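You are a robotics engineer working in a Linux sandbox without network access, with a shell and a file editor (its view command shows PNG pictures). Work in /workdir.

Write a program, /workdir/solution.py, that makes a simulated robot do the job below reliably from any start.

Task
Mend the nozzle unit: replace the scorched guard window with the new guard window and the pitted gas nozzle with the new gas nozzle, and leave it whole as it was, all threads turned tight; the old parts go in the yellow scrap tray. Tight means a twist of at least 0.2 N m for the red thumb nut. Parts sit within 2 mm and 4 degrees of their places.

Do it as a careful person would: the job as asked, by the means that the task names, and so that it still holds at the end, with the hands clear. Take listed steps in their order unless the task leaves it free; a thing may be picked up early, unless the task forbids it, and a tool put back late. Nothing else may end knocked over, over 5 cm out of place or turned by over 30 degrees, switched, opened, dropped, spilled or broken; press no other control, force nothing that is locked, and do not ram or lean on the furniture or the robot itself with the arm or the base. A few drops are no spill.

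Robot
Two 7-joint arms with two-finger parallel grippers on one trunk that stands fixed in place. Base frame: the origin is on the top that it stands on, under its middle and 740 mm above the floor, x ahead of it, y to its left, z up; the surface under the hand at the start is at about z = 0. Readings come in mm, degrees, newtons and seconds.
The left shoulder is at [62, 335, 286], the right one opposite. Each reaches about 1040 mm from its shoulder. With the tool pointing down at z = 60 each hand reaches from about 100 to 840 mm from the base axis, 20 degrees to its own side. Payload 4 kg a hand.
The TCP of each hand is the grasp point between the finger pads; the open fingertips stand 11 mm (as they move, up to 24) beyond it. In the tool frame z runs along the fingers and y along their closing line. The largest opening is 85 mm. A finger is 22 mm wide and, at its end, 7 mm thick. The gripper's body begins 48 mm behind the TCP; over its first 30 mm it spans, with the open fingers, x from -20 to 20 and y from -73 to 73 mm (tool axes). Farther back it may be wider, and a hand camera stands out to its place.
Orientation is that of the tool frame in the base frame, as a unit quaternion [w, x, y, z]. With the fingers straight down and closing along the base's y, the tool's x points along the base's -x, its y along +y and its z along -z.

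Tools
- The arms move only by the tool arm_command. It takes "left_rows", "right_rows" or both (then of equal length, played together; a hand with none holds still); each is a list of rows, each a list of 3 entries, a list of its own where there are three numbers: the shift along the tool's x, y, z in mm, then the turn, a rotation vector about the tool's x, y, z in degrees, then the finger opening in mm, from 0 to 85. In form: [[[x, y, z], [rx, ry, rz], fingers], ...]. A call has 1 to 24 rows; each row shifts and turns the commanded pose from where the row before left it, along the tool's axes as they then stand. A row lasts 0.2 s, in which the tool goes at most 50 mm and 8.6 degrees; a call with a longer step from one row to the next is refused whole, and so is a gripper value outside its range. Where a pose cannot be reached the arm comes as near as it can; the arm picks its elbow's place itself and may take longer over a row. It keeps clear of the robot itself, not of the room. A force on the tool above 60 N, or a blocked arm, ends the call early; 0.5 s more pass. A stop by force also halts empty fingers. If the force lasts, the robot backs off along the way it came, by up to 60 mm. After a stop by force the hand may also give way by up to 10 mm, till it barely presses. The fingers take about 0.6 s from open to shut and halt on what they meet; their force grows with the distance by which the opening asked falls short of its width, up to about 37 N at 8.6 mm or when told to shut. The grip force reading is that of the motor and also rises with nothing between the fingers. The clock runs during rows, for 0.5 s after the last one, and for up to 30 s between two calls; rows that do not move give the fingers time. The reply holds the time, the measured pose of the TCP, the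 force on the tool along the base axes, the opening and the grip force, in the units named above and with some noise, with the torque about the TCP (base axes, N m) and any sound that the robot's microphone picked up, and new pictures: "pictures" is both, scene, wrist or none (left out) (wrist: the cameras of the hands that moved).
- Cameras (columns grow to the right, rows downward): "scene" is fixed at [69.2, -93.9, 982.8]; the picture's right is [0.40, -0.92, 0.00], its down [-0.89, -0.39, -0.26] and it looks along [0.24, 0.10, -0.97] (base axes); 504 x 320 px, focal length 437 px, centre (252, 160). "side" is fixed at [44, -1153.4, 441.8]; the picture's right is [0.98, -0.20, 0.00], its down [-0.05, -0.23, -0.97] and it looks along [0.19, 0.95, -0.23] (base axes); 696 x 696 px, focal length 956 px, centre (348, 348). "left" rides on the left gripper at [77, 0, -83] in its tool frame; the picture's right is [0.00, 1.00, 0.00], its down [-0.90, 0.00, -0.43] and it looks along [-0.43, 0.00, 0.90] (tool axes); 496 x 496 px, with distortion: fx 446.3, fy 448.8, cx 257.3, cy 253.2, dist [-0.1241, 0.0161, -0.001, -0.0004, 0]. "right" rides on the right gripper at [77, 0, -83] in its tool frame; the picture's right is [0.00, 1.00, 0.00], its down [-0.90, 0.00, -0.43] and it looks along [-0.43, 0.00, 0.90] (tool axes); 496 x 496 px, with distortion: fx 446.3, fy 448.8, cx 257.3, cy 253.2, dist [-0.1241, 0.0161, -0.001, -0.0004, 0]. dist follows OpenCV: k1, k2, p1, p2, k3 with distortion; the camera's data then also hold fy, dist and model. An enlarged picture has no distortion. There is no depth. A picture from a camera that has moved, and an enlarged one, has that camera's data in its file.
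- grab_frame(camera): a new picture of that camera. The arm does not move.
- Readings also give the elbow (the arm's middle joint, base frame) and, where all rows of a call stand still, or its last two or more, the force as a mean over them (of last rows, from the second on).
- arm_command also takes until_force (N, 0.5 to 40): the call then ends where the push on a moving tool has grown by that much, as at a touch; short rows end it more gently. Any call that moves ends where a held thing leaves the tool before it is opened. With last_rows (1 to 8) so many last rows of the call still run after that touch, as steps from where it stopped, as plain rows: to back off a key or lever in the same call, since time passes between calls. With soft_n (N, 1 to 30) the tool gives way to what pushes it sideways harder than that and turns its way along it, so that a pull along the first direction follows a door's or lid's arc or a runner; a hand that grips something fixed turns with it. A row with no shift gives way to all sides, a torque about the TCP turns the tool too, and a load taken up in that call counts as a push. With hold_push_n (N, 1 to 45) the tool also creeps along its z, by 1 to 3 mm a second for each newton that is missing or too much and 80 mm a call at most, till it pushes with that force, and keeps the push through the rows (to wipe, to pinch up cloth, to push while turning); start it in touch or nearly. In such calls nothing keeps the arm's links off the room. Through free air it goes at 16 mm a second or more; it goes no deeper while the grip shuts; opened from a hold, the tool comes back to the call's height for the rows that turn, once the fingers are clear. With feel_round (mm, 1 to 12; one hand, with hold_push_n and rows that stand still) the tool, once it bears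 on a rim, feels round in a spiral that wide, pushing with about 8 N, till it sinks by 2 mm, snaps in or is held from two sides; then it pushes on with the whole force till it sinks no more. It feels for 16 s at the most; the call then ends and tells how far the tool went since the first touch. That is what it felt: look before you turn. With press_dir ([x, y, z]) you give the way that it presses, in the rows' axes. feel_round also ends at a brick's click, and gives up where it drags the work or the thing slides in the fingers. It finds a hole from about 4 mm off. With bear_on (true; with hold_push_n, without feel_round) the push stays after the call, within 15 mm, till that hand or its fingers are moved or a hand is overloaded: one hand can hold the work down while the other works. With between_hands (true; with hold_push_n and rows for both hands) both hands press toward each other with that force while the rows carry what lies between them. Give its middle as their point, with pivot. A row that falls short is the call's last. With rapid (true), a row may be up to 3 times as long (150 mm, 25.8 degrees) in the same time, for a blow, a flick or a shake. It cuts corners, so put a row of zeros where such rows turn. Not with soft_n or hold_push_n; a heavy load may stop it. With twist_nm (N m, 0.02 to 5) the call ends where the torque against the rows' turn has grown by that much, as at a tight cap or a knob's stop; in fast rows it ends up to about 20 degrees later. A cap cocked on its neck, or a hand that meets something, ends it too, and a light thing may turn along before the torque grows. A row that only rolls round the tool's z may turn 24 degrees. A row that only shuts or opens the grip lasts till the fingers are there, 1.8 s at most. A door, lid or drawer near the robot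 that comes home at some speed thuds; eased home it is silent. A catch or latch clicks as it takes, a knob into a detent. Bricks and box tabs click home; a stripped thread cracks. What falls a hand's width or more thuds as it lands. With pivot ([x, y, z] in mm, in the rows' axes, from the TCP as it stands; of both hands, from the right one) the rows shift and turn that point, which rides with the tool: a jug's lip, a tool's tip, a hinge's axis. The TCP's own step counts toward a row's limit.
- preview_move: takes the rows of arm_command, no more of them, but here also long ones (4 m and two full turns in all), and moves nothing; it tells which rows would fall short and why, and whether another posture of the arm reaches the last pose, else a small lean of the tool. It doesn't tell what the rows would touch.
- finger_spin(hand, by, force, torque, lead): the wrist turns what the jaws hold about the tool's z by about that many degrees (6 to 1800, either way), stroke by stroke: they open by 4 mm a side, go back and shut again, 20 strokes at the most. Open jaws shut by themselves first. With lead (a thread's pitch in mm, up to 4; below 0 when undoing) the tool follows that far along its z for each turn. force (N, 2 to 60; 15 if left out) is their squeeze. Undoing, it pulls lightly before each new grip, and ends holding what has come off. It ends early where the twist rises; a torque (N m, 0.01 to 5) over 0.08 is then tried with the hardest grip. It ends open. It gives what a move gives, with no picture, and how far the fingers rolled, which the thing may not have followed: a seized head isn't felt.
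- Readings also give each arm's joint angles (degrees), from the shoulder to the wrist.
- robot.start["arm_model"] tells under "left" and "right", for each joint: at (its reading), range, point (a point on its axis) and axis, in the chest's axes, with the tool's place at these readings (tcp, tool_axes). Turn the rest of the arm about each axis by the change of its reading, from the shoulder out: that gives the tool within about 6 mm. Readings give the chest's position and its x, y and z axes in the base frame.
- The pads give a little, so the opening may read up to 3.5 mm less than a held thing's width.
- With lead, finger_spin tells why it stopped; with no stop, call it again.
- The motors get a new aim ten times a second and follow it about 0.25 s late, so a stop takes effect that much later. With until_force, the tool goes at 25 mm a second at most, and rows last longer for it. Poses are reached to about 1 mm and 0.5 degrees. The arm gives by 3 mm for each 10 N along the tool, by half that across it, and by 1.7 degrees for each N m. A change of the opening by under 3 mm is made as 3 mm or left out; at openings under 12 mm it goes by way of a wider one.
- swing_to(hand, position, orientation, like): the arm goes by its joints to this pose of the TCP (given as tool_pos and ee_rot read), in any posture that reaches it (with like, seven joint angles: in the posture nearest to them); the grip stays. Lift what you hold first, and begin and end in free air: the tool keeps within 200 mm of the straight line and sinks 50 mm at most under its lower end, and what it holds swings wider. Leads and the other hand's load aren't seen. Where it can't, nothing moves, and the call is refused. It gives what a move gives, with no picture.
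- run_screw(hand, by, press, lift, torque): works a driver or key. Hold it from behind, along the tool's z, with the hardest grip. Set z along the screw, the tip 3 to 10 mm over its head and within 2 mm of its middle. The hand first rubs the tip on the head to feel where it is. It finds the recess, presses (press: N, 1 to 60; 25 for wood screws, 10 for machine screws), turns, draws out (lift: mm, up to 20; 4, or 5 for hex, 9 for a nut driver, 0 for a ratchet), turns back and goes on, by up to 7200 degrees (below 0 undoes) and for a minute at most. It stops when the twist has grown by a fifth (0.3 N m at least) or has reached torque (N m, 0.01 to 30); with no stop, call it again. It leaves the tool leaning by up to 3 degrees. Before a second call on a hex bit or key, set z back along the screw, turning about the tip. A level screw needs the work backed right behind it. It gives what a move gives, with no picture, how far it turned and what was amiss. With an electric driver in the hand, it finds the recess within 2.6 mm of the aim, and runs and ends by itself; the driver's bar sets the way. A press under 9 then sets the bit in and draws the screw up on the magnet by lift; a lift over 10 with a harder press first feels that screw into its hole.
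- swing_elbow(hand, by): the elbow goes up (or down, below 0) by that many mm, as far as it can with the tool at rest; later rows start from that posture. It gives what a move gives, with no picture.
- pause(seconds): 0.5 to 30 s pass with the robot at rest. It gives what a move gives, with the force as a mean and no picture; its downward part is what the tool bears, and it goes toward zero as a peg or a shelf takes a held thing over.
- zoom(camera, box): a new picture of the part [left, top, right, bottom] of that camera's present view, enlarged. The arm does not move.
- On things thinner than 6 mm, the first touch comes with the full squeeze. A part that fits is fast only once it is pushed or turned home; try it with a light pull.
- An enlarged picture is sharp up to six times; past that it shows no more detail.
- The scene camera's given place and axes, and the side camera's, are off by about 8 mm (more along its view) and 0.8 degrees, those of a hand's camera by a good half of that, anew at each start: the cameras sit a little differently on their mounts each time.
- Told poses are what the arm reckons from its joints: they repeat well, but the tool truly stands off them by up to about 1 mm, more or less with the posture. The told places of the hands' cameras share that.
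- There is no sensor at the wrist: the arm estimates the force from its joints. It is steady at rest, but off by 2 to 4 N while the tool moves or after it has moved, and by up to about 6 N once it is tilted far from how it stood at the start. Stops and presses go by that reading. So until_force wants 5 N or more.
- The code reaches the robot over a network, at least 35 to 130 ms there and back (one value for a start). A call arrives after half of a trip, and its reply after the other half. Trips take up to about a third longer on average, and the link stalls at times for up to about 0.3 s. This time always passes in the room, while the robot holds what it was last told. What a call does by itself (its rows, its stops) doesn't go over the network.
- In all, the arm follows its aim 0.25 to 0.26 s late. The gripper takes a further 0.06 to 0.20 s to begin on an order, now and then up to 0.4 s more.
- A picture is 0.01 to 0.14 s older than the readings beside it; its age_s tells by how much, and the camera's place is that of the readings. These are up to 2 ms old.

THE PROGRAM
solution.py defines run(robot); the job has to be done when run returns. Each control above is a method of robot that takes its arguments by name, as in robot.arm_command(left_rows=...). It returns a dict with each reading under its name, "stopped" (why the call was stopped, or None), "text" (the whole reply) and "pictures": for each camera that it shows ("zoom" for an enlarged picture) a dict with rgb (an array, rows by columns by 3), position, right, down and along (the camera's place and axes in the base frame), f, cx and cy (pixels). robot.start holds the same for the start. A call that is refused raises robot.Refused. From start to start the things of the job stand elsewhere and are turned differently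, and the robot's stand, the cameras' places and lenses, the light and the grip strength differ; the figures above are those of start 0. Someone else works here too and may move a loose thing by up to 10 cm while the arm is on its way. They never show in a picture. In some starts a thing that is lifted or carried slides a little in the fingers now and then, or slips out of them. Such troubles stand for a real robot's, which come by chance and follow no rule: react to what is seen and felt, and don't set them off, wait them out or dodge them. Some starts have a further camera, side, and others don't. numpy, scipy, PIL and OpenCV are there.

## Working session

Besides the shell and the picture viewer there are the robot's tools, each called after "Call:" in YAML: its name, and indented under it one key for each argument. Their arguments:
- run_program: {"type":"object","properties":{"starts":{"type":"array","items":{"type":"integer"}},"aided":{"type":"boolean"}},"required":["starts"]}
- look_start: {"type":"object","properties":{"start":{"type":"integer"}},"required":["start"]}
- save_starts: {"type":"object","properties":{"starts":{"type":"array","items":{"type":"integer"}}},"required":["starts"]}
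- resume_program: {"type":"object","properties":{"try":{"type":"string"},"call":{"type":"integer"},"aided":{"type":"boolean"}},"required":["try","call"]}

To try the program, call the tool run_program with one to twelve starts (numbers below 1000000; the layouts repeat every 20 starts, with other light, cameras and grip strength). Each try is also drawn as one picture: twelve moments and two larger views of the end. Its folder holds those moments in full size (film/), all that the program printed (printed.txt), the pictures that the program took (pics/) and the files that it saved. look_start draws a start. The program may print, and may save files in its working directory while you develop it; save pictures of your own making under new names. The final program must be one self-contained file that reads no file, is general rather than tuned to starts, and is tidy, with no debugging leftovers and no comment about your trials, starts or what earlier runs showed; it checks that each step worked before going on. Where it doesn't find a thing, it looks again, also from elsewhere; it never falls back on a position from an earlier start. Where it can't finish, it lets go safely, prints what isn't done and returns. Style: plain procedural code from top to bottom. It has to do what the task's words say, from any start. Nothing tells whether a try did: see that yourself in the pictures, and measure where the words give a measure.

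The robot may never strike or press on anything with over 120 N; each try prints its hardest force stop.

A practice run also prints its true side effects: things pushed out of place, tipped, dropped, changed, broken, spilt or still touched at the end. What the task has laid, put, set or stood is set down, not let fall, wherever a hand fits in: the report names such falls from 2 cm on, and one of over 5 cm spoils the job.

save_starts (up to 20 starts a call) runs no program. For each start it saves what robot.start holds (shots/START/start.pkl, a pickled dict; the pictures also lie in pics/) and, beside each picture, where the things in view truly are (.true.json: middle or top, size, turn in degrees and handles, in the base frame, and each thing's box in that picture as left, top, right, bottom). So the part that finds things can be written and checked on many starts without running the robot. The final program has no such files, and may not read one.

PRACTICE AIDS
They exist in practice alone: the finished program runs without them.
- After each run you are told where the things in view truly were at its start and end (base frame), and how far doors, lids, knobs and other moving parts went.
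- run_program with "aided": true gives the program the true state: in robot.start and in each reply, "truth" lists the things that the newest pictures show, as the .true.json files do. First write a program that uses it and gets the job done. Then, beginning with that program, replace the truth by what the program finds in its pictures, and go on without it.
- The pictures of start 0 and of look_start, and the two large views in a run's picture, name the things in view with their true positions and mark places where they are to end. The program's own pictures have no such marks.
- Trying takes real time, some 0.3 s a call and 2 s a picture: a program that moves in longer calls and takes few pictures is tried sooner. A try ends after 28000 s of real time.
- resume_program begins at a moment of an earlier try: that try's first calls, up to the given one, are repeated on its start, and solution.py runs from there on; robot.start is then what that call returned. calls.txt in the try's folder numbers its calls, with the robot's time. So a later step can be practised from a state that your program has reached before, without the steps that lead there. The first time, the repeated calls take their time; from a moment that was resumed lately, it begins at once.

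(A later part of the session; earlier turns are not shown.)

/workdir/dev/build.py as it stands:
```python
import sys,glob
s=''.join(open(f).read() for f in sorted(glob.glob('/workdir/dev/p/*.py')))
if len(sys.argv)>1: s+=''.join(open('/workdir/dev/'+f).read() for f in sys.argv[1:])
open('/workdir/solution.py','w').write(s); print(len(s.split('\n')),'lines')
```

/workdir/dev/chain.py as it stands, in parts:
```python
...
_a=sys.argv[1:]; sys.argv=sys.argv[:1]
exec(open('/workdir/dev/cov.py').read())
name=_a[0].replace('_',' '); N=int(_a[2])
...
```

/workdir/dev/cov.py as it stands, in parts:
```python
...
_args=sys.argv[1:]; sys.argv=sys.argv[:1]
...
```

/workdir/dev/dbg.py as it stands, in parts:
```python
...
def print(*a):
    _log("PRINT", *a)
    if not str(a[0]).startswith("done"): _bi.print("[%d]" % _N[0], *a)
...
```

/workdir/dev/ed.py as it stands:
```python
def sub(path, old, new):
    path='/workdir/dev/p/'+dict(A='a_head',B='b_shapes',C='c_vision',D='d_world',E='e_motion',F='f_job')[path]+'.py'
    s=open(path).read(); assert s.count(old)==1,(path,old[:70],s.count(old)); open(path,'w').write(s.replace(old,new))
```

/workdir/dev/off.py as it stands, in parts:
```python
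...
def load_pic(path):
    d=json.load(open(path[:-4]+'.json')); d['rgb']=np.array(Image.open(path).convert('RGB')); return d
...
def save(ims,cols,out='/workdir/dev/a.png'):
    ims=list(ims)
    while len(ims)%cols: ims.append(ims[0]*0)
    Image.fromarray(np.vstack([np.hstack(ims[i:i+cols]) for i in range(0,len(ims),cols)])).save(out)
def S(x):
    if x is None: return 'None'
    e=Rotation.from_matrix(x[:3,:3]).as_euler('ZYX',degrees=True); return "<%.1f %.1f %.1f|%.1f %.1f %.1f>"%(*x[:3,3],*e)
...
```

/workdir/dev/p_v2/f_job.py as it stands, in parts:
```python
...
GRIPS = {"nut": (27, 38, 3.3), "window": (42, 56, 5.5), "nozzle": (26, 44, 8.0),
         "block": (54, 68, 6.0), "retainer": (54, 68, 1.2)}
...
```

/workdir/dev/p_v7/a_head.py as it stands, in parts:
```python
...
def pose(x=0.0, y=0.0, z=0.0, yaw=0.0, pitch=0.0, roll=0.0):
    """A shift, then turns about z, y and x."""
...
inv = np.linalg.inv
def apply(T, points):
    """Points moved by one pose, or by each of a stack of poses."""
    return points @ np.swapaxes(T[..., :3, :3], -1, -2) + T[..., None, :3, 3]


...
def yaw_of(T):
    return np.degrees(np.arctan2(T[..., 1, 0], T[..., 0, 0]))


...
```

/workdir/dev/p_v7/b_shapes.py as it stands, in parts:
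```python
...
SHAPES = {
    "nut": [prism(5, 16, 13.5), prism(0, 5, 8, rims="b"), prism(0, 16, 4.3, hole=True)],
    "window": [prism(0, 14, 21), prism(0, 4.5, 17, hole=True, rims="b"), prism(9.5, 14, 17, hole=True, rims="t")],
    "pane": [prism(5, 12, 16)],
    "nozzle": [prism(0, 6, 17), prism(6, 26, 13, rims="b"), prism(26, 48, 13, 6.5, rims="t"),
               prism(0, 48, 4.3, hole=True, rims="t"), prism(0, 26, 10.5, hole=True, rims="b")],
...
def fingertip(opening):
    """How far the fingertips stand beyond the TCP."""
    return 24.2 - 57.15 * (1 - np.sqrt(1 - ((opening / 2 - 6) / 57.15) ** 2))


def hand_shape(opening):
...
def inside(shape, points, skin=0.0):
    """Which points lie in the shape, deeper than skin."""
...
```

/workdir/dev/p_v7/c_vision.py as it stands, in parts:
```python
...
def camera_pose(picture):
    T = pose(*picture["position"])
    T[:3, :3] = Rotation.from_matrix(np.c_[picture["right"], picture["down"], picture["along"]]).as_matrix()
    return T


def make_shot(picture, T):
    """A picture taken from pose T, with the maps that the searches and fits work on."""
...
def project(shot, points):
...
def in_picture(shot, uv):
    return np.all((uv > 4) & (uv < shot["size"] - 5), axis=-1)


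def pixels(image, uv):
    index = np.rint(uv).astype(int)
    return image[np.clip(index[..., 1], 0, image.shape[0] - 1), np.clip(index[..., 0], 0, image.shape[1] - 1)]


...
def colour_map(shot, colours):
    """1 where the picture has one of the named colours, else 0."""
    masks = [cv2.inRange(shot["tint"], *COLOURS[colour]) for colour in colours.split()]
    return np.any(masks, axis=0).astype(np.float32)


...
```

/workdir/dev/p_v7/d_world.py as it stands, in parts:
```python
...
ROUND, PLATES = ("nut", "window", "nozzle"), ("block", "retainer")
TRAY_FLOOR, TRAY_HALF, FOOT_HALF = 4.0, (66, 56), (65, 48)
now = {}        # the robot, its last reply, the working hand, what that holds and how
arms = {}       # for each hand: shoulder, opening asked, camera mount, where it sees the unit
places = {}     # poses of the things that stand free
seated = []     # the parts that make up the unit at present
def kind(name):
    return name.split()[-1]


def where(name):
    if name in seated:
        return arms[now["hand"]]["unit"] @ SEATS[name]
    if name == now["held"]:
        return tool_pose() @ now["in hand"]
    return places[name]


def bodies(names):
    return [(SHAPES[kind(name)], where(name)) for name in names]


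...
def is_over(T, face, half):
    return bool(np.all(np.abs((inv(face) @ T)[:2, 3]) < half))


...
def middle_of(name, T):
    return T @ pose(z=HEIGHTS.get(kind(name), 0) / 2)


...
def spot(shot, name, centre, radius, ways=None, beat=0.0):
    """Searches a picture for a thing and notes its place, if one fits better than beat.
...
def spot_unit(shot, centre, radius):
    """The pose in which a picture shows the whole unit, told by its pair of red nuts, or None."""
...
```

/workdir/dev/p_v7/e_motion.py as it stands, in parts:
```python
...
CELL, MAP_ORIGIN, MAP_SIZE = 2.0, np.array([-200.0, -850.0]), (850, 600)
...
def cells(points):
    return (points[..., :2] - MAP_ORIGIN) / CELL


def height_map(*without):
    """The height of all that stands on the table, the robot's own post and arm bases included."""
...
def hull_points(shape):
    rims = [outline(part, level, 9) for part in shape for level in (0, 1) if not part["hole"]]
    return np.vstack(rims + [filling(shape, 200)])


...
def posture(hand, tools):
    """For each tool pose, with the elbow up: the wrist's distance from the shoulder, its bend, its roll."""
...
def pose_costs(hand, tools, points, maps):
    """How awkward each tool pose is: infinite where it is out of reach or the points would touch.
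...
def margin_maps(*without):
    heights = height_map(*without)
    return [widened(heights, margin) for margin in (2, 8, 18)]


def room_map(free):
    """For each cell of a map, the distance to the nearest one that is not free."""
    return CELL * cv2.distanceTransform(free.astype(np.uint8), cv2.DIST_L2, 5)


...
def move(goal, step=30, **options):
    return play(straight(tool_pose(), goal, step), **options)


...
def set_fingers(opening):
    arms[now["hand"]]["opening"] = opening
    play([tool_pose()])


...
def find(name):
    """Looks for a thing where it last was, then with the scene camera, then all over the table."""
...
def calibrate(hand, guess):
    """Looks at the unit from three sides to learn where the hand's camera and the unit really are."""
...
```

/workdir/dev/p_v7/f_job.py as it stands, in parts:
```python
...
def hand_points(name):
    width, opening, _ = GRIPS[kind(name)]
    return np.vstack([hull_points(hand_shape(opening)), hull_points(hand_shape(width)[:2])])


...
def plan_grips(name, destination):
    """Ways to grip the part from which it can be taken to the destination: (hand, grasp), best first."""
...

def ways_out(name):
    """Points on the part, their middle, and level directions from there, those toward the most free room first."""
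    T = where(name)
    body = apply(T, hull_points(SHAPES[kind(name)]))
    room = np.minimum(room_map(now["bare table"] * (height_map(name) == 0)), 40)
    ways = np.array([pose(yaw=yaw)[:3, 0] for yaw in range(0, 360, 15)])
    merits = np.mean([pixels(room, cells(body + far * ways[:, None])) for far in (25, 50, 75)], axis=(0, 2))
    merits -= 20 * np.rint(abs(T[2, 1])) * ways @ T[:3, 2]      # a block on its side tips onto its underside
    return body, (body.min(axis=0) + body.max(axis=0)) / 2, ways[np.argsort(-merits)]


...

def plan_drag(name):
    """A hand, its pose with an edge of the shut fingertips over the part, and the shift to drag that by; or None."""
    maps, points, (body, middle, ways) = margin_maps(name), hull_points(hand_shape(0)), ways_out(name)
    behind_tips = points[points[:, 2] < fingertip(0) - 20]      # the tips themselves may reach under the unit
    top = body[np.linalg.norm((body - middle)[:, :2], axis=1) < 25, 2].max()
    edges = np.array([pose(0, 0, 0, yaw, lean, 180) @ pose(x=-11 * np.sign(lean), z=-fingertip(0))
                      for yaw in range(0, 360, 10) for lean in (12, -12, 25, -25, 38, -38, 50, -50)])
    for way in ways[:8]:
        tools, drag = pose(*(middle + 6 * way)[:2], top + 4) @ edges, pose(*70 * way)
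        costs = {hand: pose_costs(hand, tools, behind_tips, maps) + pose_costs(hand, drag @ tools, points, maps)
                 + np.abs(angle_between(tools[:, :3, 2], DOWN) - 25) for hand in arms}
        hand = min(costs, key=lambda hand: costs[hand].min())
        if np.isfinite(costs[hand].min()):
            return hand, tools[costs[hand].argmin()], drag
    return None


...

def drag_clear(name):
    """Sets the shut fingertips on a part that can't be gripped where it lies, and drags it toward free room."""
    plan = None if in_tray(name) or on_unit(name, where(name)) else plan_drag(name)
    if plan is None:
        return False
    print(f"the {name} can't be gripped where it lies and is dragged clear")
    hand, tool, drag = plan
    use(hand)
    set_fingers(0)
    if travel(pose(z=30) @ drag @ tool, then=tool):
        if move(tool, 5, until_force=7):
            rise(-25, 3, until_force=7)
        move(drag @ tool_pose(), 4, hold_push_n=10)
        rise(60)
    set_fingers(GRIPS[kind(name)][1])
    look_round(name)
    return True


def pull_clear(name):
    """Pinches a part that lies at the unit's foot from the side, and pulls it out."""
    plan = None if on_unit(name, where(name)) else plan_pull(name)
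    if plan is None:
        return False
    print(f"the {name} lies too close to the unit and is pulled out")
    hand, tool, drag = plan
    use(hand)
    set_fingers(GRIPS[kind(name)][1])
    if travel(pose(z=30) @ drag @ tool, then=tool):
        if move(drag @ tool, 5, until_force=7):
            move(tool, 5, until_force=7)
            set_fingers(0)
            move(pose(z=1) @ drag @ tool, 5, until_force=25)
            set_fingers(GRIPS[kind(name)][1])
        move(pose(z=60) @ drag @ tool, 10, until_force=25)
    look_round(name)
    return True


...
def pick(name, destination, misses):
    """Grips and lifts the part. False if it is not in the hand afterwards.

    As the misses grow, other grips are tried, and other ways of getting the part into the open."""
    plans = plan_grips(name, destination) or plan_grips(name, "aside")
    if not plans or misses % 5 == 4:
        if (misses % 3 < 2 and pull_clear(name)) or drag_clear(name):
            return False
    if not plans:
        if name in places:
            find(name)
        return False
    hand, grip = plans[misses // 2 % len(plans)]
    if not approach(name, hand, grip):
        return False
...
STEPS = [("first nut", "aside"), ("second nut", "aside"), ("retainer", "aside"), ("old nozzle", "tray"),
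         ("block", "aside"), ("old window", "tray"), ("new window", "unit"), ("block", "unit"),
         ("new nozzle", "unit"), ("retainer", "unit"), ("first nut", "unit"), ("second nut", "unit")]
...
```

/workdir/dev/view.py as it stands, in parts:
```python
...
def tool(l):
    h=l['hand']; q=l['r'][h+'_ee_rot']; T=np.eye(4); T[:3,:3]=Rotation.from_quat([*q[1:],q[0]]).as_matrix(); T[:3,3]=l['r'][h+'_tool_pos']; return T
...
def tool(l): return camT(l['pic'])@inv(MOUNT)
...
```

```bash
cd /workdir; cat > dev/mkres2.py <<'E'
# state of an unaided try, rebuilt from its pictures (development only); writes dev/res.py and dev/st.pkl
exec(open('/workdir/dev/off.py').read())
run='035_start708'; P=f'/workdir/runs/{run}/pics/'
st=pickle.load(open('/workdir/shots/8/start.pkl','rb'))
def tool0(h):
    q=st[h+'_ee_rot']; T=pose(*st[h+'_tool_pos']); T[:3,:3]=Rotation.from_quat([*q[1:],q[0]]).as_matrix(); return T
for h,y in(('left',335),('right',-335)):
    arms[h]={'shoulder':np.array([62.,y,286]),'opening':85,'told mount':inv(tool0(h))@camera_pose(st['pictures'][h])}
queue=[]
def look():
    arm=arms[now['hand']]; p=load_pic(P+queue.pop(0)+'.png'); tool=camera_pose(p)@inv(arm['told mount'])
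    shot=make_shot(p,tool@arm.get('mount',arm['told mount'])); shot.update(tool=tool,fingers=[(hand_shape(OP)[:6],tool)],rgb=p['rgb']); return shot
def travel(*a): return True
def use(h): now['hand']=h
now.update(held=None,hand='left'); OP=85
U=pose(335,-20,yaw=90)
for a in arms.values(): a['unit']=U
seated.extend(["stand", "old window", "block", "old nozzle", "retainer", "first nut", "second nut"])
sc=load_pic(P+'011_scene.png'); scene=make_shot(sc,camera_pose(sc)); seen=spot_unit(scene,(400,0),500); U=pose(*seen[:2,3],yaw=yaw_of(seen))
for a in arms.values(): a['unit']=U
spot(scene,'leaflet',U[:2,3],360)
queue[:]='016_left 020_left 024_left 032_right 036_right 040_right'.split()
for h in('left','right'): print(calibrate(h,U),S(arms[h]['unit']),S(inv(arms[h]['told mount'])@arms[h]['mount']))
scene['T']=pose(*(where('stand')-U)[:2,3])@scene['T']; spot(scene,'leaflet',where('stand')[:2,3],360)
rows, columns = np.indices(MAP_SIZE)
uv = project(scene, np.dstack([MAP_ORIGIN + CELL * np.dstack([columns, rows]), 0 * rows]))
bt = pixels(cv2.medianBlur(colour_map(scene, "table"), 3), uv) * in_picture(scene, uv)
seated[:]=['stand','old window','block']
places.update({'tray':pose(380,-332,yaw=-72),'new window':pose(430,274),'new nozzle':pose(421,190),'retainer':pose(385,-170),'first nut':pose(335,129),'second nut':pose(211,55),'old nozzle':pose(380,-60)})
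OP=44; now['hand']='right'
for n in('206_right','243_right'):
    queue[:]=[n]; shot=look(); print(spot(shot,'old nozzle',(380,-60),260),S(places['old nozzle']),S(middle_of('old nozzle',places['old nozzle'])))
print(S(places['leaflet']))
pickle.dump(dict(arms=arms,places=places,seated=seated,bt=bt),open('/workdir/dev/st.pkl','wb'))
A={h:dict(unit=a['unit'].tolist(),mount=a['mount'].tolist()) for h,a in arms.items()}
open('/workdir/dev/res.py','w').write(f'''

def survey():
    for h,a in {A!r}.items(): arms[h].update(unit=np.array(a["unit"]),mount=np.array(a["mount"]))
    places.update({{k:np.array(v) for k,v in { {k:v.tolist() for k,v in places.items()}!r}.items()}}); seated.extend({seated!r}); now["hand"]="right"
    for h in arms: arms[h]["opening"]=round(now["reply"][h+"_opening"])
    bt=np.zeros(MAP_SIZE,np.float32); bt[215:635,115:400]=1; now["bare table"]=bt
    find("old nozzle")
STEPS[:]=STEPS[3:4]
def check_tray(): pass
''')
E
python3 dev/mkres2.py
cat > dev/t32.py <<'E'
exec(open('/workdir/dev/off.py').read())
d=pickle.load(open('/workdir/dev/st.pkl','rb')); arms.update(d['arms']); places.update(d['places']); seated[:]=d['seated']
now.update({'bare table':d['bt'],'hand':'right','held':None,'reply':{'right_tool_pos':[400,-100,240],'right_ee_rot':[0,0,1,0]}})
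n='old nozzle'
print(plan_grips(n,'tray'),plan_grips(n,'aside'))
for f in(plan_pull,plan_drag):
    p=f(n); print(f.__name__,p and (p[0],S(p[1]),S(p[2])))
print(ways_out(n)[1:])
E
python3 dev/t32.py
```

```text
True <334.2 -19.9 0.0|90.0 0.0 0.0> <-0.7 2.0 0.8|-0.0 -0.1 -0.4>
True <334.7 -20.1 0.0|89.9 0.0 0.0> <0.1 2.5 -10.8|-0.2 -0.3 -0.2>
True <355.0 -58.0 23.8|81.7 0.0 101.3> <378.3 -61.3 19.1|81.7 0.0 101.3>
True <355.0 -56.7 23.9|81.6 -0.0 101.3> <378.2 -60.1 19.1|81.6 -0.0 101.3>
<570.9 -125.8 132.5|-88.2 0.0 63.0>
[] []
plan_pull None
plan_drag ('right', '<380.0 -70.0 68.3|-50.0 50.0 180.0>', '<-49.5 -49.5 -0.0|0.0 0.0 0.0>')
(array([376.98, -57.13,  23.26]), array([[-0.71, -0.71, -0.  ],
       [-0.87, -0.5 , -0.  ],
       [-1.  ,  0.  , -0.  ],
       [-0.97,  0.26, -0.  ],
       [-0.97, -0.26, -0.  ],
       [-0.87,  0.5 , -0.  ],
       [-0.5 , -0.87, -0.  ],
       [-0.71,  0.71, -0.  ],
       [-0.5 ,  0.87, -0.  ],
       [-0.26, -0.97, -0.  ],
       [-0.26,  0.97, -0.  ],
       [-0.  , -1.  , -0.  ],
       [ 0.87,  0.5 , -0.  ],
       [ 0.97,  0.26, -0.  ],
       [ 1.  ,  0.  , -0.  ],
       [ 0.97, -0.26, -0.  ],
       [ 0.87, -0.5 , -0.  ],
       [ 0.71,  0.71, -0.  ],
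       [ 0.  ,  1.  , -0.  ],
       [ 0.26, -0.97, -0.  ],
       [ 0.71, -0.71, -0.  ],
       [ 0.5 ,  0.87, -0.  ],
       [ 0.5 , -0.87, -0.  ],
       [ 0.26,  0.97, -0.  ]]))
```

```bash
cd /workdir; cat dev/cov.py; cat >> dev/t32.py <<'E'
T, maps, points = where(n), margin_maps(n, *seated), hand_points(n)
width,(body,middle,ways)=26,ways_out(n); way=np.array([1.,0,0]) if 0 else pose(yaw=-15)[:3,0]
for lean in(15,25,40,50,58):
  for flip in(0,180):
    tips = middle + way * (((body - middle) @ way).max() - width / 2 - 7)
    tool = pose(*tips[:2], 18, np.degrees(np.arctan2(way[1], way[0])), lean, 180) @ pose(z=-fingertip(width),yaw=flip)
    tools = np.array([pose(*far * way) @ tool for far in (0, 15, 30, 70)])
    blocked = any(inside(shape, apply(inv(U) @ tools, points), skin=-2).any() for shape, U in bodies(seated))
    print(lean,flip,blocked,[ (h,pose_costs(h,tools,points,maps).round(0).tolist(),posture(h,tools)[2][0].round()) for h in arms])
hm=height_map(); im=np.dstack([d['bt']*200,np.clip(hm*2.5,0,255),0*hm]).astype(np.uint8)
Image.fromarray(np.ascontiguousarray(im.transpose(1,0,2)[::-1,::-1][100:520,150:700])).resize((1100,840),0).save('/workdir/dev/a.png')
E
python3 dev/t32.py | tail -10
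```

```text
# coverage of recovery plans: python3 dev/cov.py NAME REST N layouts...
import sys
_args=sys.argv[1:]; sys.argv=sys.argv[:1]
exec(open('/workdir/dev/fake.py').read())
def setup(i):
    global TR,OUT
    st=pickle.load(open(f'/workdir/shots/{i}/start.pkl','rb')); TR={}; OUT=[]
    for f in sorted(glob.glob(f'/workdir/shots/{i}/pics/*.true.json')):
        for t in json.load(open(f))['things']:
            if 'centre' in t: TR[t['name']]=t
    now.clear(); arms.clear(); places.clear(); seated.clear(); robot=R(st)
    now.update({"robot": robot, "reply": robot.start, "hand": "right", "held": None, "scene shift": pose()})
    for hand in ("left", "right"):
        base = np.add(robot.start["arm_model"][hand]["point"][0], robot.start["chest position"])
        arms[hand] = dict(shoulder=np.r_[base[:2], robot.start["chest position"][2]], opening=85)
    survey()
def drop(name,rest,rng,R_=110):
    U=where('stand'); pts0=hull_points(SHAPES[kind(name)])
    while True:
        r=rng.uniform(30,R_); a=rng.uniform(0,6.283); p=np.array([r*np.cos(a)*1.2,r*np.sin(a)])
        for z in (0,6):
            T=U@pose(*p,z+0.01,rng.uniform(0,360))@RESTS[kind(name)][rest]; pts=apply(T,pts0)
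            if z and not(abs(p[0])<60 and abs(p[1])<44): continue
            if not any(inside(s,apply(inv(B),pts)).any() for s,B in all_but(name)): return T
if __name__=='__main__' and _args:
    name=_args[0].replace('_',' '); rest=int(_args[1]); N=int(_args[2]); tot=[]; img=np.full((500,600,3),255,np.uint8)
    for i in map(int,_args[3:]):
        setup(i); rng=np.random.default_rng(i); row=''
        order=['first nut','second nut','retainer','old nozzle','block','old window']
        for n in order[:order.index(name)+1 if name in order else 6]: seated.remove(n)
        for k in range(N):
            places[name]=drop(name,rest,rng,110 if kind(name) in ROUND else 150); t0=time.time()
            ok=2 if plan_grips(name,'aside') else 1 if ('plan_drag' in globals() and plan_drag(name)) else 0
            tot.append(ok); row+=str(ok); p=(inv(where('stand'))@places[name])[:2,3]
            cv2.circle(img,(int(300+1.6*p[0]),int(250-1.6*p[1])),4,[(0,0,255),(0,180,255),(0,160,0)][ok],-1)
        builtins.print(i,row,end=' | ')
    for part in SHAPES['stand'][:3]: cv2.polylines(img,[np.int32([300,250]+outline(part,0,3)[:,:2]*[1.6,-1.6])],True,(0,0,0))
    cv2.imwrite('/workdir/dev/a.png',img); builtins.print('\nnone/drag/grip',np.bincount(tot,minlength=3))
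15 0 False [('left', [1.0, 1.0, 38.0, inf], np.float64(26.0)), ('right', [1.0, 1.0, 35.0, inf], np.float64(-36.0))]
15 180 False [('left', [inf, inf, inf, inf], np.float64(-154.0)), ('right', [22.0, 22.0, 22.0, 36.0], np.float64(144.0))]
25 0 False [('left', [25.0, inf, inf, inf], np.float64(24.0)), ('right', [13.0, inf, inf, inf], np.float64(-30.0))]
25 180 False [('left', [inf, inf, inf, inf], np.float64(-156.0)), ('right', [25.0, 25.0, 25.0, inf], np.float64(150.0))]
40 0 False [('left', [inf, inf, inf, inf], np.float64(24.0)), ('right', [inf, inf, inf, inf], np.float64(-25.0))]
40 180 False [('left', [inf, inf, inf, inf], np.float64(-156.0)), ('right', [inf, inf, inf, inf], np.float64(155.0))]
50 0 False [('left', [inf, inf, inf, inf], np.float64(31.0)), ('right', [inf, inf, inf, inf], np.float64(-24.0))]
50 180 False [('left', [inf, inf, inf, inf], np.float64(-149.0)), ('right', [inf, inf, inf, inf], np.float64(156.0))]
58 0 False [('left', [inf, inf, inf, inf], np.float64(34.0)), ('right', [inf, inf, inf, inf], np.float64(-24.0))]
58 180 False [('left', [inf, inf, inf, inf], np.float64(-146.0)), ('right', [inf, inf, inf, inf], np.float64(156.0))]
```

View /workdir/dev/a.png

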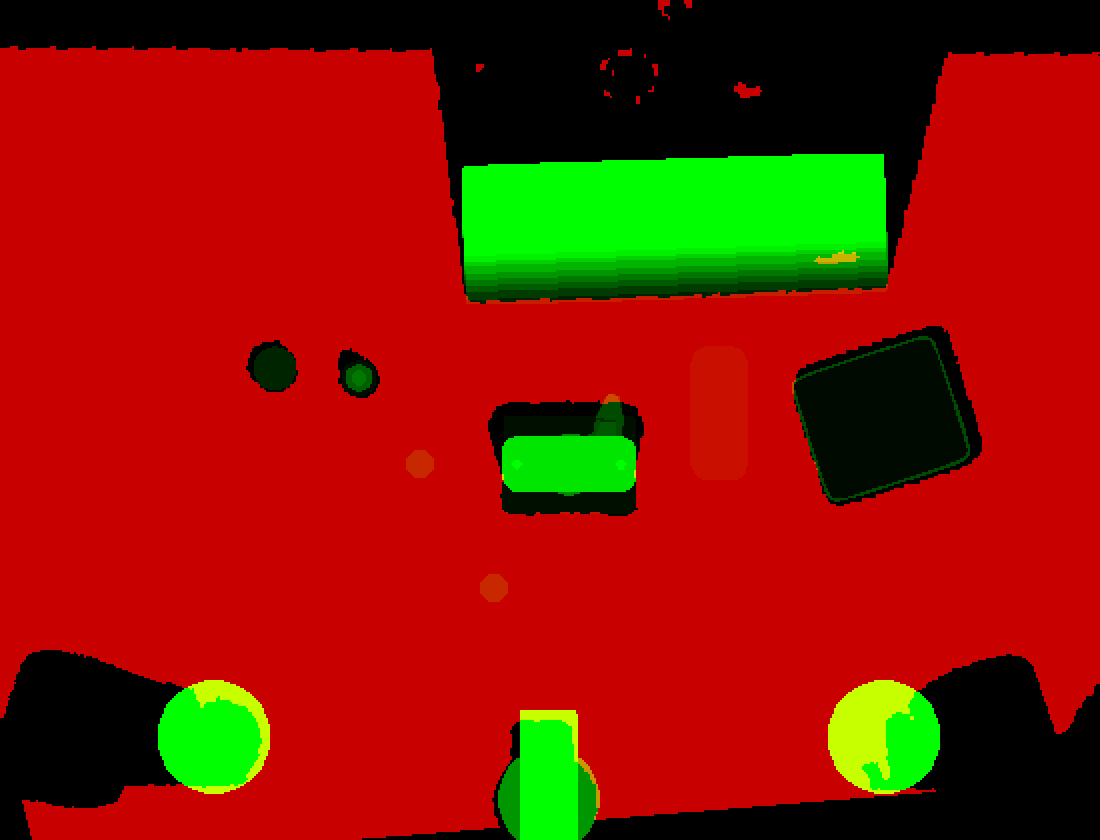

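```bash
cd /workdir; python3 - <<'E'
exec(open('/workdir/dev/ed.py').read())
s=open('/workdir/dev/p/f_job.py').read()
a=s.index('def ways_out(name):'); b=s.index('def plan_drag(name):')
new='''def ways_out(name, misses):
    """Points on the part, their middle, and level directions from there, those toward the most free room first.

    The more attempts have missed, the more the order is shuffled."""
    T = where(name)
    body = apply(T, hull_points(SHAPES[kind(name)]))
    room = np.minimum(room_map(now["bare table"] * (height_map(name) == 0)), 40)
    ways = np.array([pose(yaw=yaw)[:3, 0] for yaw in range(0, 360, 15)])
    merits = np.mean([pixels(room, cells(body + far * ways[:, None])) for far in (25, 50, 75)], axis=(0, 2))
    if kind(name) in ROUND:     # along its axis it doesn't roll away
        merits += 8 * np.abs(ways @ T[:3, 2])
    else:                       # a block on its side tips onto its underside
        merits -= 20 * np.rint(abs(T[2, 1])) * ways @ T[:3, 2]
    merits += np.random.default_rng(misses).uniform(0, 1.5 * misses, len(ways))
    return body, (body.min(axis=0) + body.max(axis=0)) / 2, ways[np.argsort(-merits)]


def plan_pull(name, misses):
    """A hand, its opening and leaning pose round a small part at the unit's foot, and the shift that pulls it out."""
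    if kind(name) not in ROUND or not is_over(where(name), where("stand"), np.add(FOOT_HALF, 30)):
        return None
    maps, (body, middle, ways) = margin_maps(name, *seated), ways_out(name, misses)
    for way in ways[:12]:
        frame = pose(*middle[:2], yaw=np.degrees(np.arctan2(way[1], way[0])))
        low, high = np.sort(apply(inv(frame), body), axis=0)[[0, -1]]
        width = high[1] - low[1]
        points = np.vstack([hull_points(hand_shape(width + 12)), hull_points(hand_shape(width)[:2])])
        for lean, flip, far in product((40, 28, 15, 50, 58), (0, 180), (65, 40)):
            tips = max(high[0] - 21, 0) + 7 - 0.28 * lean, (low[1] + high[1]) / 2, 8.5 + 11 * np.sin(np.radians(lean))
            tool = frame @ pose(*tips, pitch=lean, roll=180) @ pose(z=-fingertip(width), yaw=flip)
            tools = np.array([pose(*out * way) @ tool for out in (0, 12, 25, far)])
            if not any(inside(shape, apply(inv(T) @ tools, points), skin=-2).any() for shape, T in bodies(seated)):
                for hand in arms:
                    if np.isfinite(pose_costs(hand, tools, points, maps)).all():
                        return hand, width + 12, tool, pose(*far * way)
    return None


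'''
s=s[:a]+new+s[b:]
open('/workdir/dev/p/f_job.py','w').write(s)
sub('F','def plan_drag(name):','def plan_drag(name, misses):')
sub('F','hull_points(hand_shape(0)), ways_out(name)','hull_points(hand_shape(0)), ways_out(name, misses)')
sub('F','def drag_clear(name):','def drag_clear(name, misses):')
sub('F','else plan_drag(name)','else plan_drag(name, misses)')
sub('F','def pull_clear(name):','def pull_clear(name, misses):')
sub('F','else plan_pull(name)','else plan_pull(name, misses)')
sub('F','''    hand, tool, drag = plan
    use(hand)
    set_fingers(GRIPS[kind(name)][1])
    if travel(pose(z=30) @ drag @ tool, then=tool):
        if move(drag @ tool, 5, until_force=7):
            move(tool, 5, until_force=7)
            set_fingers(0)
            move(pose(z=1) @ drag @ tool, 5, until_force=25)
            set_fingers(GRIPS[kind(name)][1])
''','''    hand, opening, tool, drag = plan
    use(hand)
    set_fingers(opening)
    if travel(pose(z=30) @ drag @ tool, then=tool):
        if move(drag @ tool, 5, until_force=7):
            move(tool, 5, until_force=7)
            set_fingers(0)
            move(pose(z=1) @ drag @ tool, 5, until_force=25)
            set_fingers(opening)
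''')
sub('F','pull_clear(name)) or drag_clear(name):','pull_clear(name, misses)) or drag_clear(name, misses):')
E
sed -i 's/p=f(n); print(f.__name__,p and (p\[0\],S(p\[1\]),S(p\[2\])))/[print(f.__name__,m,p and (p[:-2],S(p[-2]),S(p[-1]))) for m in (0,3,7,11) for p in [f(n,m)]]/; /^print(ways_out/,$d' dev/t32.py; time python3 dev/t32.py; cat dev/inj.py dev/inj_n.py
```

```text
[] []
plan_pull 0 (('right', np.float64(46.452010800304365)), '<389.8 -65.7 33.6|165.0 -15.0 180.0>', '<62.8 -16.8 -0.0|0.0 0.0 0.0>')
plan_pull 3 (('right', np.float64(46.452010800304365)), '<389.8 -65.7 33.6|165.0 -15.0 180.0>', '<62.8 -16.8 -0.0|0.0 0.0 0.0>')
plan_pull 7 (('left', np.float64(46.4942813035877)), '<392.1 -57.1 34.0|-180.0 -28.0 -180.0>', '<40.0 0.0 -0.0|0.0 0.0 0.0>')
plan_pull 11 (('right', np.float64(46.452010800304365)), '<389.8 -65.7 33.6|165.0 -15.0 180.0>', '<62.8 -16.8 -0.0|0.0 0.0 0.0>')
plan_drag 0 (('left',), '<388.6 -58.7 70.2|0.0 -12.0 180.0>', '<67.6 -18.1 -0.0|0.0 0.0 0.0>')
plan_drag 3 (('left',), '<388.6 -58.7 70.2|0.0 -12.0 180.0>', '<67.6 -18.1 -0.0|0.0 0.0 0.0>')
plan_drag 7 (('left',), '<388.6 -55.6 70.2|0.0 -12.0 180.0>', '<67.6 18.1 -0.0|0.0 0.0 0.0>')
plan_drag 11 (('left',), '<388.6 -58.7 70.2|0.0 -12.0 180.0>', '<67.6 -18.1 -0.0|0.0 0.0 0.0>')

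# ================= fault injection (development only): opens the fingers on the way, to exercise the recovery
_RNG = []; _PLAN = {}
_play = play; _bring = bring
def bring(name, destination):
    if not _RNG: _RNG.append(np.random.default_rng(int(abs(where("stand")[0, 3] * 1000))))
    _PLAN.clear()
    if _RNG[0].random() < _P.get(kind(name), 0): _PLAN["share"] = _RNG[0].uniform(0.05, 1)
    return _bring(name, destination)
_travel = travel
def travel(goal, then=None):
    _PLAN["on"] = bool(now["held"])
    try: return _travel(goal, then)
    finally: _PLAN["on"] = False
def play(poses, **options):
    if _PLAN.get("on") and "share" in _PLAN and now["held"]:
        k = max(1, int(min(len(poses), 21) * _PLAN.pop("share"))); h = now["hand"]; z = [0, 0, 0]
        rows = rows_through(poses[:k + 2]) + [[z, z, 0]]
        for row in rows[k - 1:]: row[2] = min(reading("opening") + 8, 85)
        now["robot"].arm_command(**{h + "_rows": rows})
        _log("PRINT INJECT", now["held"], _s(poses[k - 1] @ now["in hand"]))
        now["robot"].arm_command(**{h + "_rows": [[z, z, 0]]})
        raise Slipped
    return _play(poses, **options)
_find = find
def find(name):
    if len([1 for l in open("log.txt") if "PRINT done" in l]) >= len(STEPS): raise RuntimeError("end of test")
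    _find(name)
_P = dict(nut=1)
STEPS[2:] = [("first nut", "unit"), ("second nut", "unit")]
real	0m3.365s
user	0m2.959s
sys	0m0.196s
```

```bash
cd /workdir; python3 - <<'E'
exec(open('/workdir/dev/ed.py').read())
sub('F','''        width = high[1] - low[1]
''','''        width = round(high[1] - low[1])
''')
s=open('/workdir/dev/cov.py').read()
s=s.replace("ok=2 if plan_grips(name,'aside') else 1 if ('plan_drag' in globals() and plan_drag(name)) else 0","ok=3 if plan_grips(name,'aside') else 2 if plan_pull(name,0) else 1 if plan_drag(name,0) else 0")
s=s.replace("[(0,0,255),(0,180,255),(0,160,0)]","[(0,0,255),(0,180,255),(255,0,0),(0,160,0)]").replace("none/drag/grip',np.bincount(tot,minlength=3)","none/drag/pull/grip',np.bincount(tot,minlength=4)").replace("110 if kind(name) in ROUND","75 if kind(name) in ROUND").replace("cv2.imwrite('/workdir/dev/a.png',img)","cv2.imwrite(f'/tmp/cov_{_args[0]}_{rest}.png',img)")
open('/workdir/dev/cov.py','w').write(s)
E
python3 dev/build.py dbg.py res.py
(timeout 560 python3 dev/cov.py old_nozzle 1 14 8 7 16 3 5 > /tmp/c1.txt 2>&1 &  timeout 560 python3 dev/cov.py first_nut 1 14 8 7 16 3 5 > /tmp/c2.txt 2>&1; wait); cat /tmp/c1.txt /tmp/c2.txt
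```

```text
1671 lines
8 32222122223202 | 7 10110112211012 | 16 21220221222021 | 3 22202212222232 | 5 22122222221222 | 
none/drag/pull/grip [ 7 15 45  3]
8 20113222123203 | 7 00231012020000 | 16 10211120200111 | 3 03212303001200 | 5 32011022212201 | 
none/drag/pull/grip [23 18 21  8]
```

Call:
resume_program:
  try: "035_start708"
  call: 206
  aided: true

```text
start 708: the program ran to its end; ended at 584 s after 101 calls; force stops 0; side effects: none; picture: runs/036_start708/film.png
truly, at the start (base frame, mm): new guard window middle [430.0, 274.0, 7.0], turned 99.0 degrees; cross jet block middle [335.0, -20.0, 79.0], turned -90.0 degrees; new gas nozzle middle [421.0, 190.0, 24.0], turned -23.0 degrees; nozzle retainer middle [335.0, -20.0, 95.0], turned -90.0 degrees; red thumb nut middle [335.0, 32.0, 106.0], turned -90.0 degrees; red thumb nut middle [335.0, -72.0, 106.0], turned -90.0 degrees; pitted gas nozzle middle [335.0, -20.0, 110.0], turned -90.0 degrees; yellow scrap tray top [380.0, -332.0, 4.0], turned -72.0 degrees; nozzle unit leaflet middle [599.0, -123.0, 133.0], turned -88.0 degrees; yellow scrap tray middle [380.0, -332.0, 15.0], turned -72.0 degrees
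truly, at the end (base frame, mm): new guard window middle [430.0, 274.0, 7.0], turned 99.0 degrees; cross jet block middle [335.0, -20.0, 79.0], turned -90.0 degrees; new gas nozzle middle [421.0, 190.0, 24.0], turned -23.0 degrees; nozzle retainer middle [385.0, -170.0, 3.0], turned 180.0 degrees; red thumb nut middle [335.0, 129.0, 8.0], turned 8.0 degrees; red thumb nut middle [211.0, 55.0, 8.0], turned 38.0 degrees; scorched guard window middle [335.0, -20.0, 69.0], turned -90.0 degrees; pitted gas nozzle middle [373.0, -298.0, 16.0], turned -10.0 degrees; yellow scrap tray top [380.0, -332.0, 4.0], turned -72.0 degrees
[3] the old nozzle lies too close to the unit and is pulled out
[48] the old nozzle slipped out of the fingers
t=584 calls=101 cpu=43
```

```bash
cd /workdir; grep -v 'measure shot\|travel <\|back_in_seat\|look_over' runs/036_start708/log.txt | cut -c1-200 | head -90
```

```text
  0  387.6 find old nozzle
  2  388.9       * R arm_comma 3  <392.0 -93.3 239.6|-45.0 -0.2 -179.9> o 44.4 F [0.5 0.  0.2] Tz 0.03 j7 -83 el 173,-272,687  
  3  389.7     * R arm_comma 1 {'pictures': 'wrist'} <392.0 -93.3 239.6|-45.0 -0.2 -179.9> o 44.4 F [ 0.5 -0.1  0.4] Tz 0.03 j7 -83 el 173,-272,687  
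  3  389.7   spot shot old nozzle ->  True <357.3 -56.6 23.9|79.6 -0.0 101.3>ERR [ 1.4  0.1 -1.9] yaw 0.0 tilt 102 cpu 4.4
  3  389.7 -> find None  
  3  389.7 bring old nozzle tray
  3  389.7   pick old nozzle tray 0
  3  389.7     plan_grips old nozzle tray ->  ()  cpu 0.2
  3  389.7     plan_grips old nozzle aside ->  ()  cpu 0.8
  3  389.7     pull_clear old nozzle 0
  3  389.7       PRINT the old nozzle lies too close to the unit and is pulled out
  4  396.1       * R arm_comma 1  <392.0 -93.3 239.6|-45.0 -0.2 -179.9> o 44.4 F [0.3 0.  0.3] Tz 0.04 j7 -83 el 173,-272,687  
  6  401.5         * R arm_comma 24  <444.7 -83.1 96.2|134.1 -13.0 180.0> o 44.4 F [0.6 0.5 0.3] Tz 0.22 j7 80 el 374,-373,563  
  7  403.1         * R arm_comma 5  <454.8 -81.6 63.5|165.0 -15.0 180.0> o 44.4 F [ 0.4 -0.4  0. ] Tz 0.24 j7 107 el 419,-360,503  
  8  404.8       * R arm_comma 6 {'until_force': 7} <455.1 -83.0 33.9|164.9 -15.0 -180.0> o 44.4 F [0.8 1.  0.5] Tz 0.16 j7 105 el 430,-360,484  
  9  408.2       * R arm_comma 14 {'until_force': 7} <392.4 -65.8 33.9|164.9 -15.0 -180.0> o 44.4 F [ 1.4  0.3 -0.9] Tz 0.10 j7 97 el 418,-344,507  
 10  409.3       * R arm_comma 1  <391.9 -65.6 34.3|164.9 -14.9 179.9> o 25.9 F [ 2.2  1.  -0.1] Tz 0.15 j7 97 el 418,-344,507  
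 11  412.7       * R arm_comma 14 {'until_force': 25} <455.3 -82.3 33.1|164.8 -14.9 -180.0> o 25.9 F [ 1.2  0.1 -0.8] Tz 0.11 j7 106 el 430,-358,485  
 12  413.6       * R arm_comma 1  <455.1 -82.4 33.9|164.8 -15.1 -180.0> o 46.2 F [ 0.5  0.  -0.5] Tz -0.01 j7 106 el 430,-358,485  
 13  416.6       * R arm_comma 6 {'until_force': 25} <455.0 -82.9 93.7|164.8 -15.1 -180.0> o 46.2 F [ 0.7 -0.5 -0.4] Tz 0.07 j7 107 el 410,-364,518  
 13  416.6       find old nozzle
 15  419.1             * R arm_comma 9  <312.2 -31.5 240.2|150.3 0.1 180.0> o 46.2 F [ 0.5  0.5 -0.2] Tz 0.13 j7 74 el 249,-318,662  
 16  419.8           * R arm_comma 1 {'pictures': 'wrist'} <312.6 -31.4 240.1|150.3 0.0 180.0> o 46.2 F [ 0.5  0.4 -0.1] Tz 0.12 j7 74 el 250,-319,661  
 16  419.8         spot shot old nozzle ->  True <420.3 -75.4 17.8|80.1 -0.0 101.3>ERR [-1.5 -0.5  0.1] yaw 0.0 tilt 102 cpu 3.5
 16  419.8       -> find None  
 18  425.9           * R arm_comma 9  <365.8 -282.1 240.3|105.0 0.2 -180.0> o 46.2 F [1.2 0.2 0.1] Tz -0.01 j7 84 el 110,-387,700  
 19  426.7         * R arm_comma 1 {'pictures': 'wrist'} <366.0 -281.7 240.2|105.1 0.2 -180.0> o 46.2 F [0.6 0.  0. ] Tz 0.01 j7 84 el 111,-388,700  
 19  426.7       spot shot tray ->  True <378.6 -331.5 0.0|-72.1 0.0 -0.0>ERR [-1.4  0.5  0. ] yaw -0.1 tilt 0 cpu 0.8
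 19  426.7         park
 21  432.4             * R arm_comma 17  <189.2 -729.0 379.5|-2.2 -0.0 179.9> o 46.2 F [0.  0.5 0.3] Tz 0.05 j7 66 el 64,-441,692  
 21  432.4         -> park None  
 23  437.4           * L arm_comma 18  <481.3 275.1 240.8|0.3 0.0 179.8> o 85.1 F [1.6 0.2 0.3] Tz -0.09 j7 -16 el 207,362,679  
 24  438.1         * L arm_comma 1 {'pictures': 'wrist'} <481.4 275.1 240.9|0.3 0.0 179.8> o 85.1 F [1.5 0.2 0.4] Tz -0.09 j7 -16 el 207,362,679  
 24  438.1       spot shot new window ->  True <430.0 274.7 -0.0|-0.0 -0.0 0.0>ERR [-0.   0.7 -0. ] yaw 0.0 tilt 0 cpu 1.1
 26  441.0           * L arm_comma 5  <471.3 190.1 239.4|-0.1 0.1 -179.7> o 85.1 F [-0.2  0.9  0.2] Tz -0.05 j7 -28 el 222,331,674  
 27  441.8         * L arm_comma 1 {'pictures': 'wrist'} <471.2 190.4 239.6|-0.1 0.1 -179.7> o 85.1 F [-0.1  1.   0.3] Tz -0.04 j7 -28 el 221,332,675  
 27  441.8       spot shot new nozzle ->  True <420.9 190.9 -0.0|-0.0 0.0 -0.0>ERR [-0.1  0.9 -0. ] yaw 0.0 tilt 0 cpu 1.8
 29  446.6           * L arm_comma 11  <420.6 -134.4 240.3|44.8 -0.0 179.7> o 85.1 F [ 0.2  0.1 -0.4] Tz -0.18 j7 -102 el 258,131,600  
 30  447.3         * L arm_comma 1 {'pictures': 'wrist'} <420.7 -133.6 240.7|44.7 -0.0 179.7> o 85.1 F [0.2 0.2 0. ] Tz -0.24 j7 -102 el 258,132,600  
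 30  447.3       spot shot retainer ->  True <384.3 -168.5 -0.0|-0.1 -0.0 0.0>ERR [-0.7  1.5 -0. ] yaw -0.1 tilt 0 cpu 3.4
 32  454.4           * L arm_comma 11  <370.5 164.3 240.1|45.2 0.2 -179.8> o 85.1 F [ 1.4  0.7 -0.6] Tz -0.10 j7 -76 el 138,312,699  
 33  455.1         * L arm_comma 1 {'pictures': 'wrist'} <370.6 164.3 240.0|45.2 0.2 -179.8> o 85.1 F [ 1.5  0.8 -0.6] Tz -0.09 j7 -76 el 138,312,699  
 33  455.1       spot shot first nut ->  True <334.8 130.2 -0.0|0.0 0.0 -0.0>ERR [-0.2  1.2 -0. ] yaw 0.0 tilt 0 cpu 1.4
 35  458.6           * L arm_comma 6  <246.2 90.8 239.5|45.0 -0.3 179.8> o 85.1 F [-0.3  0.8 -0.6] Tz -0.13 j7 -100 el 91,317,705  
 36  459.3         * L arm_comma 1 {'pictures': 'wrist'} <246.6 91.0 239.5|45.0 -0.1 179.7> o 85.1 F [-0.1  0.7 -0.5] Tz -0.13 j7 -100 el 92,317,705  
 36  459.3       spot shot second nut ->  True <210.4 56.5 -0.0|0.0 0.0 -0.0>ERR [-0.6  1.5 -0. ] yaw 0.0 tilt 0 cpu 1.5
 36  459.3     -> pull_clear True  
 36  459.3   -> pick False  
 36  459.3   pick old nozzle tray 1
 36  459.3     plan_grips old nozzle tray ->  ((left,<-0.0 18.8 19.0|-90.0 90.0 0.0>),(right,<-0.0 18.8 19.0|-90.0 90.0 0.0>))  cpu 0.3
 36  459.3     approach old nozzle left <-0.0 18.8 19.0|-90.0 90.0 0.0>
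 37  462.3       * L arm_comma 1  <246.6 91.0 239.4|45.0 -0.1 179.7> o 44.0 F [-0.2  0.7 -0.6] Tz -0.13 j7 -100 el 92,317,705  
 39  467.8         * L arm_comma 24  <388.7 -38.3 142.1|-129.5 -8.4 179.6> o 44.0 F [-1.1  0.3 -0.2] Tz 0.22 j7 56 el 361,277,575  
 40  470.1         * L arm_comma 9  <442.7 -78.9 102.7|170.3 -11.3 -179.8> o 44.0 F [ 0.2 -0.3  0.6] Tz -0.05 j7 117 el 424,211,460  
 41  470.9       * L arm_comma 1 {'pictures': 'wrist'} <442.8 -79.0 103.2|170.4 -11.2 -179.9> o 44.0 F [ 0.3 -0.5  0.7] Tz -0.05 j7 116 el 424,211,461  
 41  470.9       still_there shot old nozzle ->  True  cpu 0.1
 42  472.2       * L arm_comma 3  <443.0 -78.3 68.1|170.5 -11.3 -179.9> o 44.0 F [1.4 0.9 0.7] Tz 0.02 j7 116 el 431,210,444  
 43  472.9       * L arm_comma 1 {'pictures': 'wrist'} <442.7 -78.9 68.1|170.8 -11.4 180.0> o 44.0 F [1.6 0.6 0.4] Tz -0.03 j7 116 el 431,209,444  
 43  472.9       still_there shot old nozzle ->  True  cpu 0.1
 44  475.2       * L arm_comma 8 {'until_force': 9} <443.4 -78.6 32.0|170.8 -11.3 180.0> o 44.0 F [2.  0.2 0. ] Tz -0.03 j7 116 el 437,205,426  
 45  476.0       * L arm_comma 1 {'pictures': 'wrist'} <443.3 -78.5 31.9|170.8 -11.4 180.0> o 44.0 F [1.9 0.3 0.1] Tz -0.02 j7 116 el 437,205,426  
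 45  476.0       still_there shot old nozzle ->  True  cpu 0.1
 45  476.0     -> approach True  
 46  477.8     * L arm_comma 1  <443.4 -78.6 32.1|170.8 -11.3 -179.9> o 25.5 F [1.8 0.  0.4] Tz -0.04 j7 116 el 437,206,426  
 46  477.8     take old nozzle <-0.0 18.8 19.0|-90.0 90.0 0.0> ->  None <-0.0 18.4 19.4|-90.0 90.0 0.0> cpu 0.0
 47  478.8     * L arm_comma 2  <443.0 -78.3 47.3|170.8 -11.3 180.0> o 25.5 F [ 0.5  0.6 -1.5] Tz -0.12 j7 116 el 434,207,435  
 48  479.2     * L arm_comma 1 {'pictures': 'wrist'} <443.1 -78.8 48.7|170.8 -11.3 -179.9> o 0.0 F [0.3 0.3 1.9] Tz -0.13 j7 116 el 434,207,435 STOP stopped in row 1 (left hand): the held thing left t
 48  479.2   PRINT the old nozzle slipped out of the fingers
 49  480.4   * L arm_comma 3  <443.1 -78.8 48.7|170.8 -11.4 180.0> o 0.0 F [0.  0.4 0.1] Tz -0.13 j7 116 el 434,207,435  
 50  481.6   * L arm_comma 1  <443.1 -78.7 48.6|170.8 -11.4 180.0> o 44.0 F [ 0.   0.5 -0.2] Tz -0.04 j7 116 el 434,207,435  
 50  481.6   find old nozzle
 52  483.9         * L arm_comma 8  <376.3 -100.4 240.2|-149.9 0.0 -179.6> o 44.0 F [0.3 1.3 1. ] Tz -0.01 j7 70 el 327,209,588  
 53  484.6       * L arm_comma 1 {'pictures': 'wrist'} <376.5 -100.5 240.0|-149.9 0.0 -179.6> o 44.0 F [0.2 1.4 1. ] Tz -0.01 j7 70 el 328,209,588  
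 53  484.6     spot shot old nozzle ->  True <411.7 -74.9 17.8|79.3 -0.0 101.3>ERR [-1.2 -1.3  1.1] yaw 0.0 tilt 102 cpu 2.5
 53  484.6   -> find None  
 53  484.6     park
 55  492.7         * L arm_comma 24  <368.3 648.8 358.1|-29.4 0.1 -179.9> o 44.0 F [ 1.2  0.  -0.5] Tz -0.30 j7 64 el 107,474,678  
 56  494.6         * L arm_comma 7  <189.0 728.7 379.7|1.9 -0.2 -179.8> o 44.0 F [0.4 0.6 0.5] Tz -0.21 j7 64 el 56,442,691  
 57  496.6       * L swing_to 0 {'like': [-72, 13, 0, 75, 0, 92, 70]} <190.0 728.5 380.2|1.9 -0.2 179.9> o 44.0 F [0.5 0.7 0.5] Tz 0.01 j7 71 el 88,432,693  
 57  496.6     -> park None  
 59  501.2       * R arm_comma 16  <429.3 -332.3 240.3|-0.0 0.1 179.9> o 46.2 F [0.7 0.6 0.5] Tz 0.07 j7 -10 el 155,-388,692  
 60  501.9     * R arm_comma 1 {'pictures': 'wrist'} <429.2 -332.3 240.3|-0.0 0.1 179.9> o 46.2 F [0.6 0.6 0.5] Tz 0.08 j7 -10 el 155,-388,692  
 60  501.9   spot shot tray ->  True <381.0 -331.6 0.0|-71.9 0.0 -0.0>ERR [1.  0.4 0. ] yaw 0.1 tilt 0 cpu 1.0
 60  501.9     park
 62  507.1         * R arm_comma 16  <189.3 -729.9 378.6|-1.7 -0.0 179.9> o 46.2 F [0.8 0.2 0.4] Tz -0.03 j7 66 el 65,-441,692  
 62  507.1     -> park None  
 64  511.5       * L arm_comma 18  <480.8 275.4 237.3|-0.1 0.2 -179.8> o 44.0 F [ 0.5  0.5 -0.8] Tz -0.15 j7 -14 el 207,349,680  
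 65  512.2     * L arm_comma 1 {'pictures': 'wrist'} <481.0 275.4 237.5|0.0 0.2 -179.9> o 44.0 F [ 1.3  0.3 -1. ] Tz -0.04 j7 -14 el 207,349,680  
 65  512.2   spot shot new window ->  True <430.0 274.6 -0.0|-0.0 -0.0 -0.0>ERR [-0.   0.6 -0. ] yaw 0.0 tilt 0 cpu 1.9
 67  516.1       * L arm_comma 5  <472.0 190.4 239.4|-0.1 0.2 -179.8> o 44.0 F [0.6 0.6 0.1] Tz -0.14 j7 -27 el 219,324,675  
```

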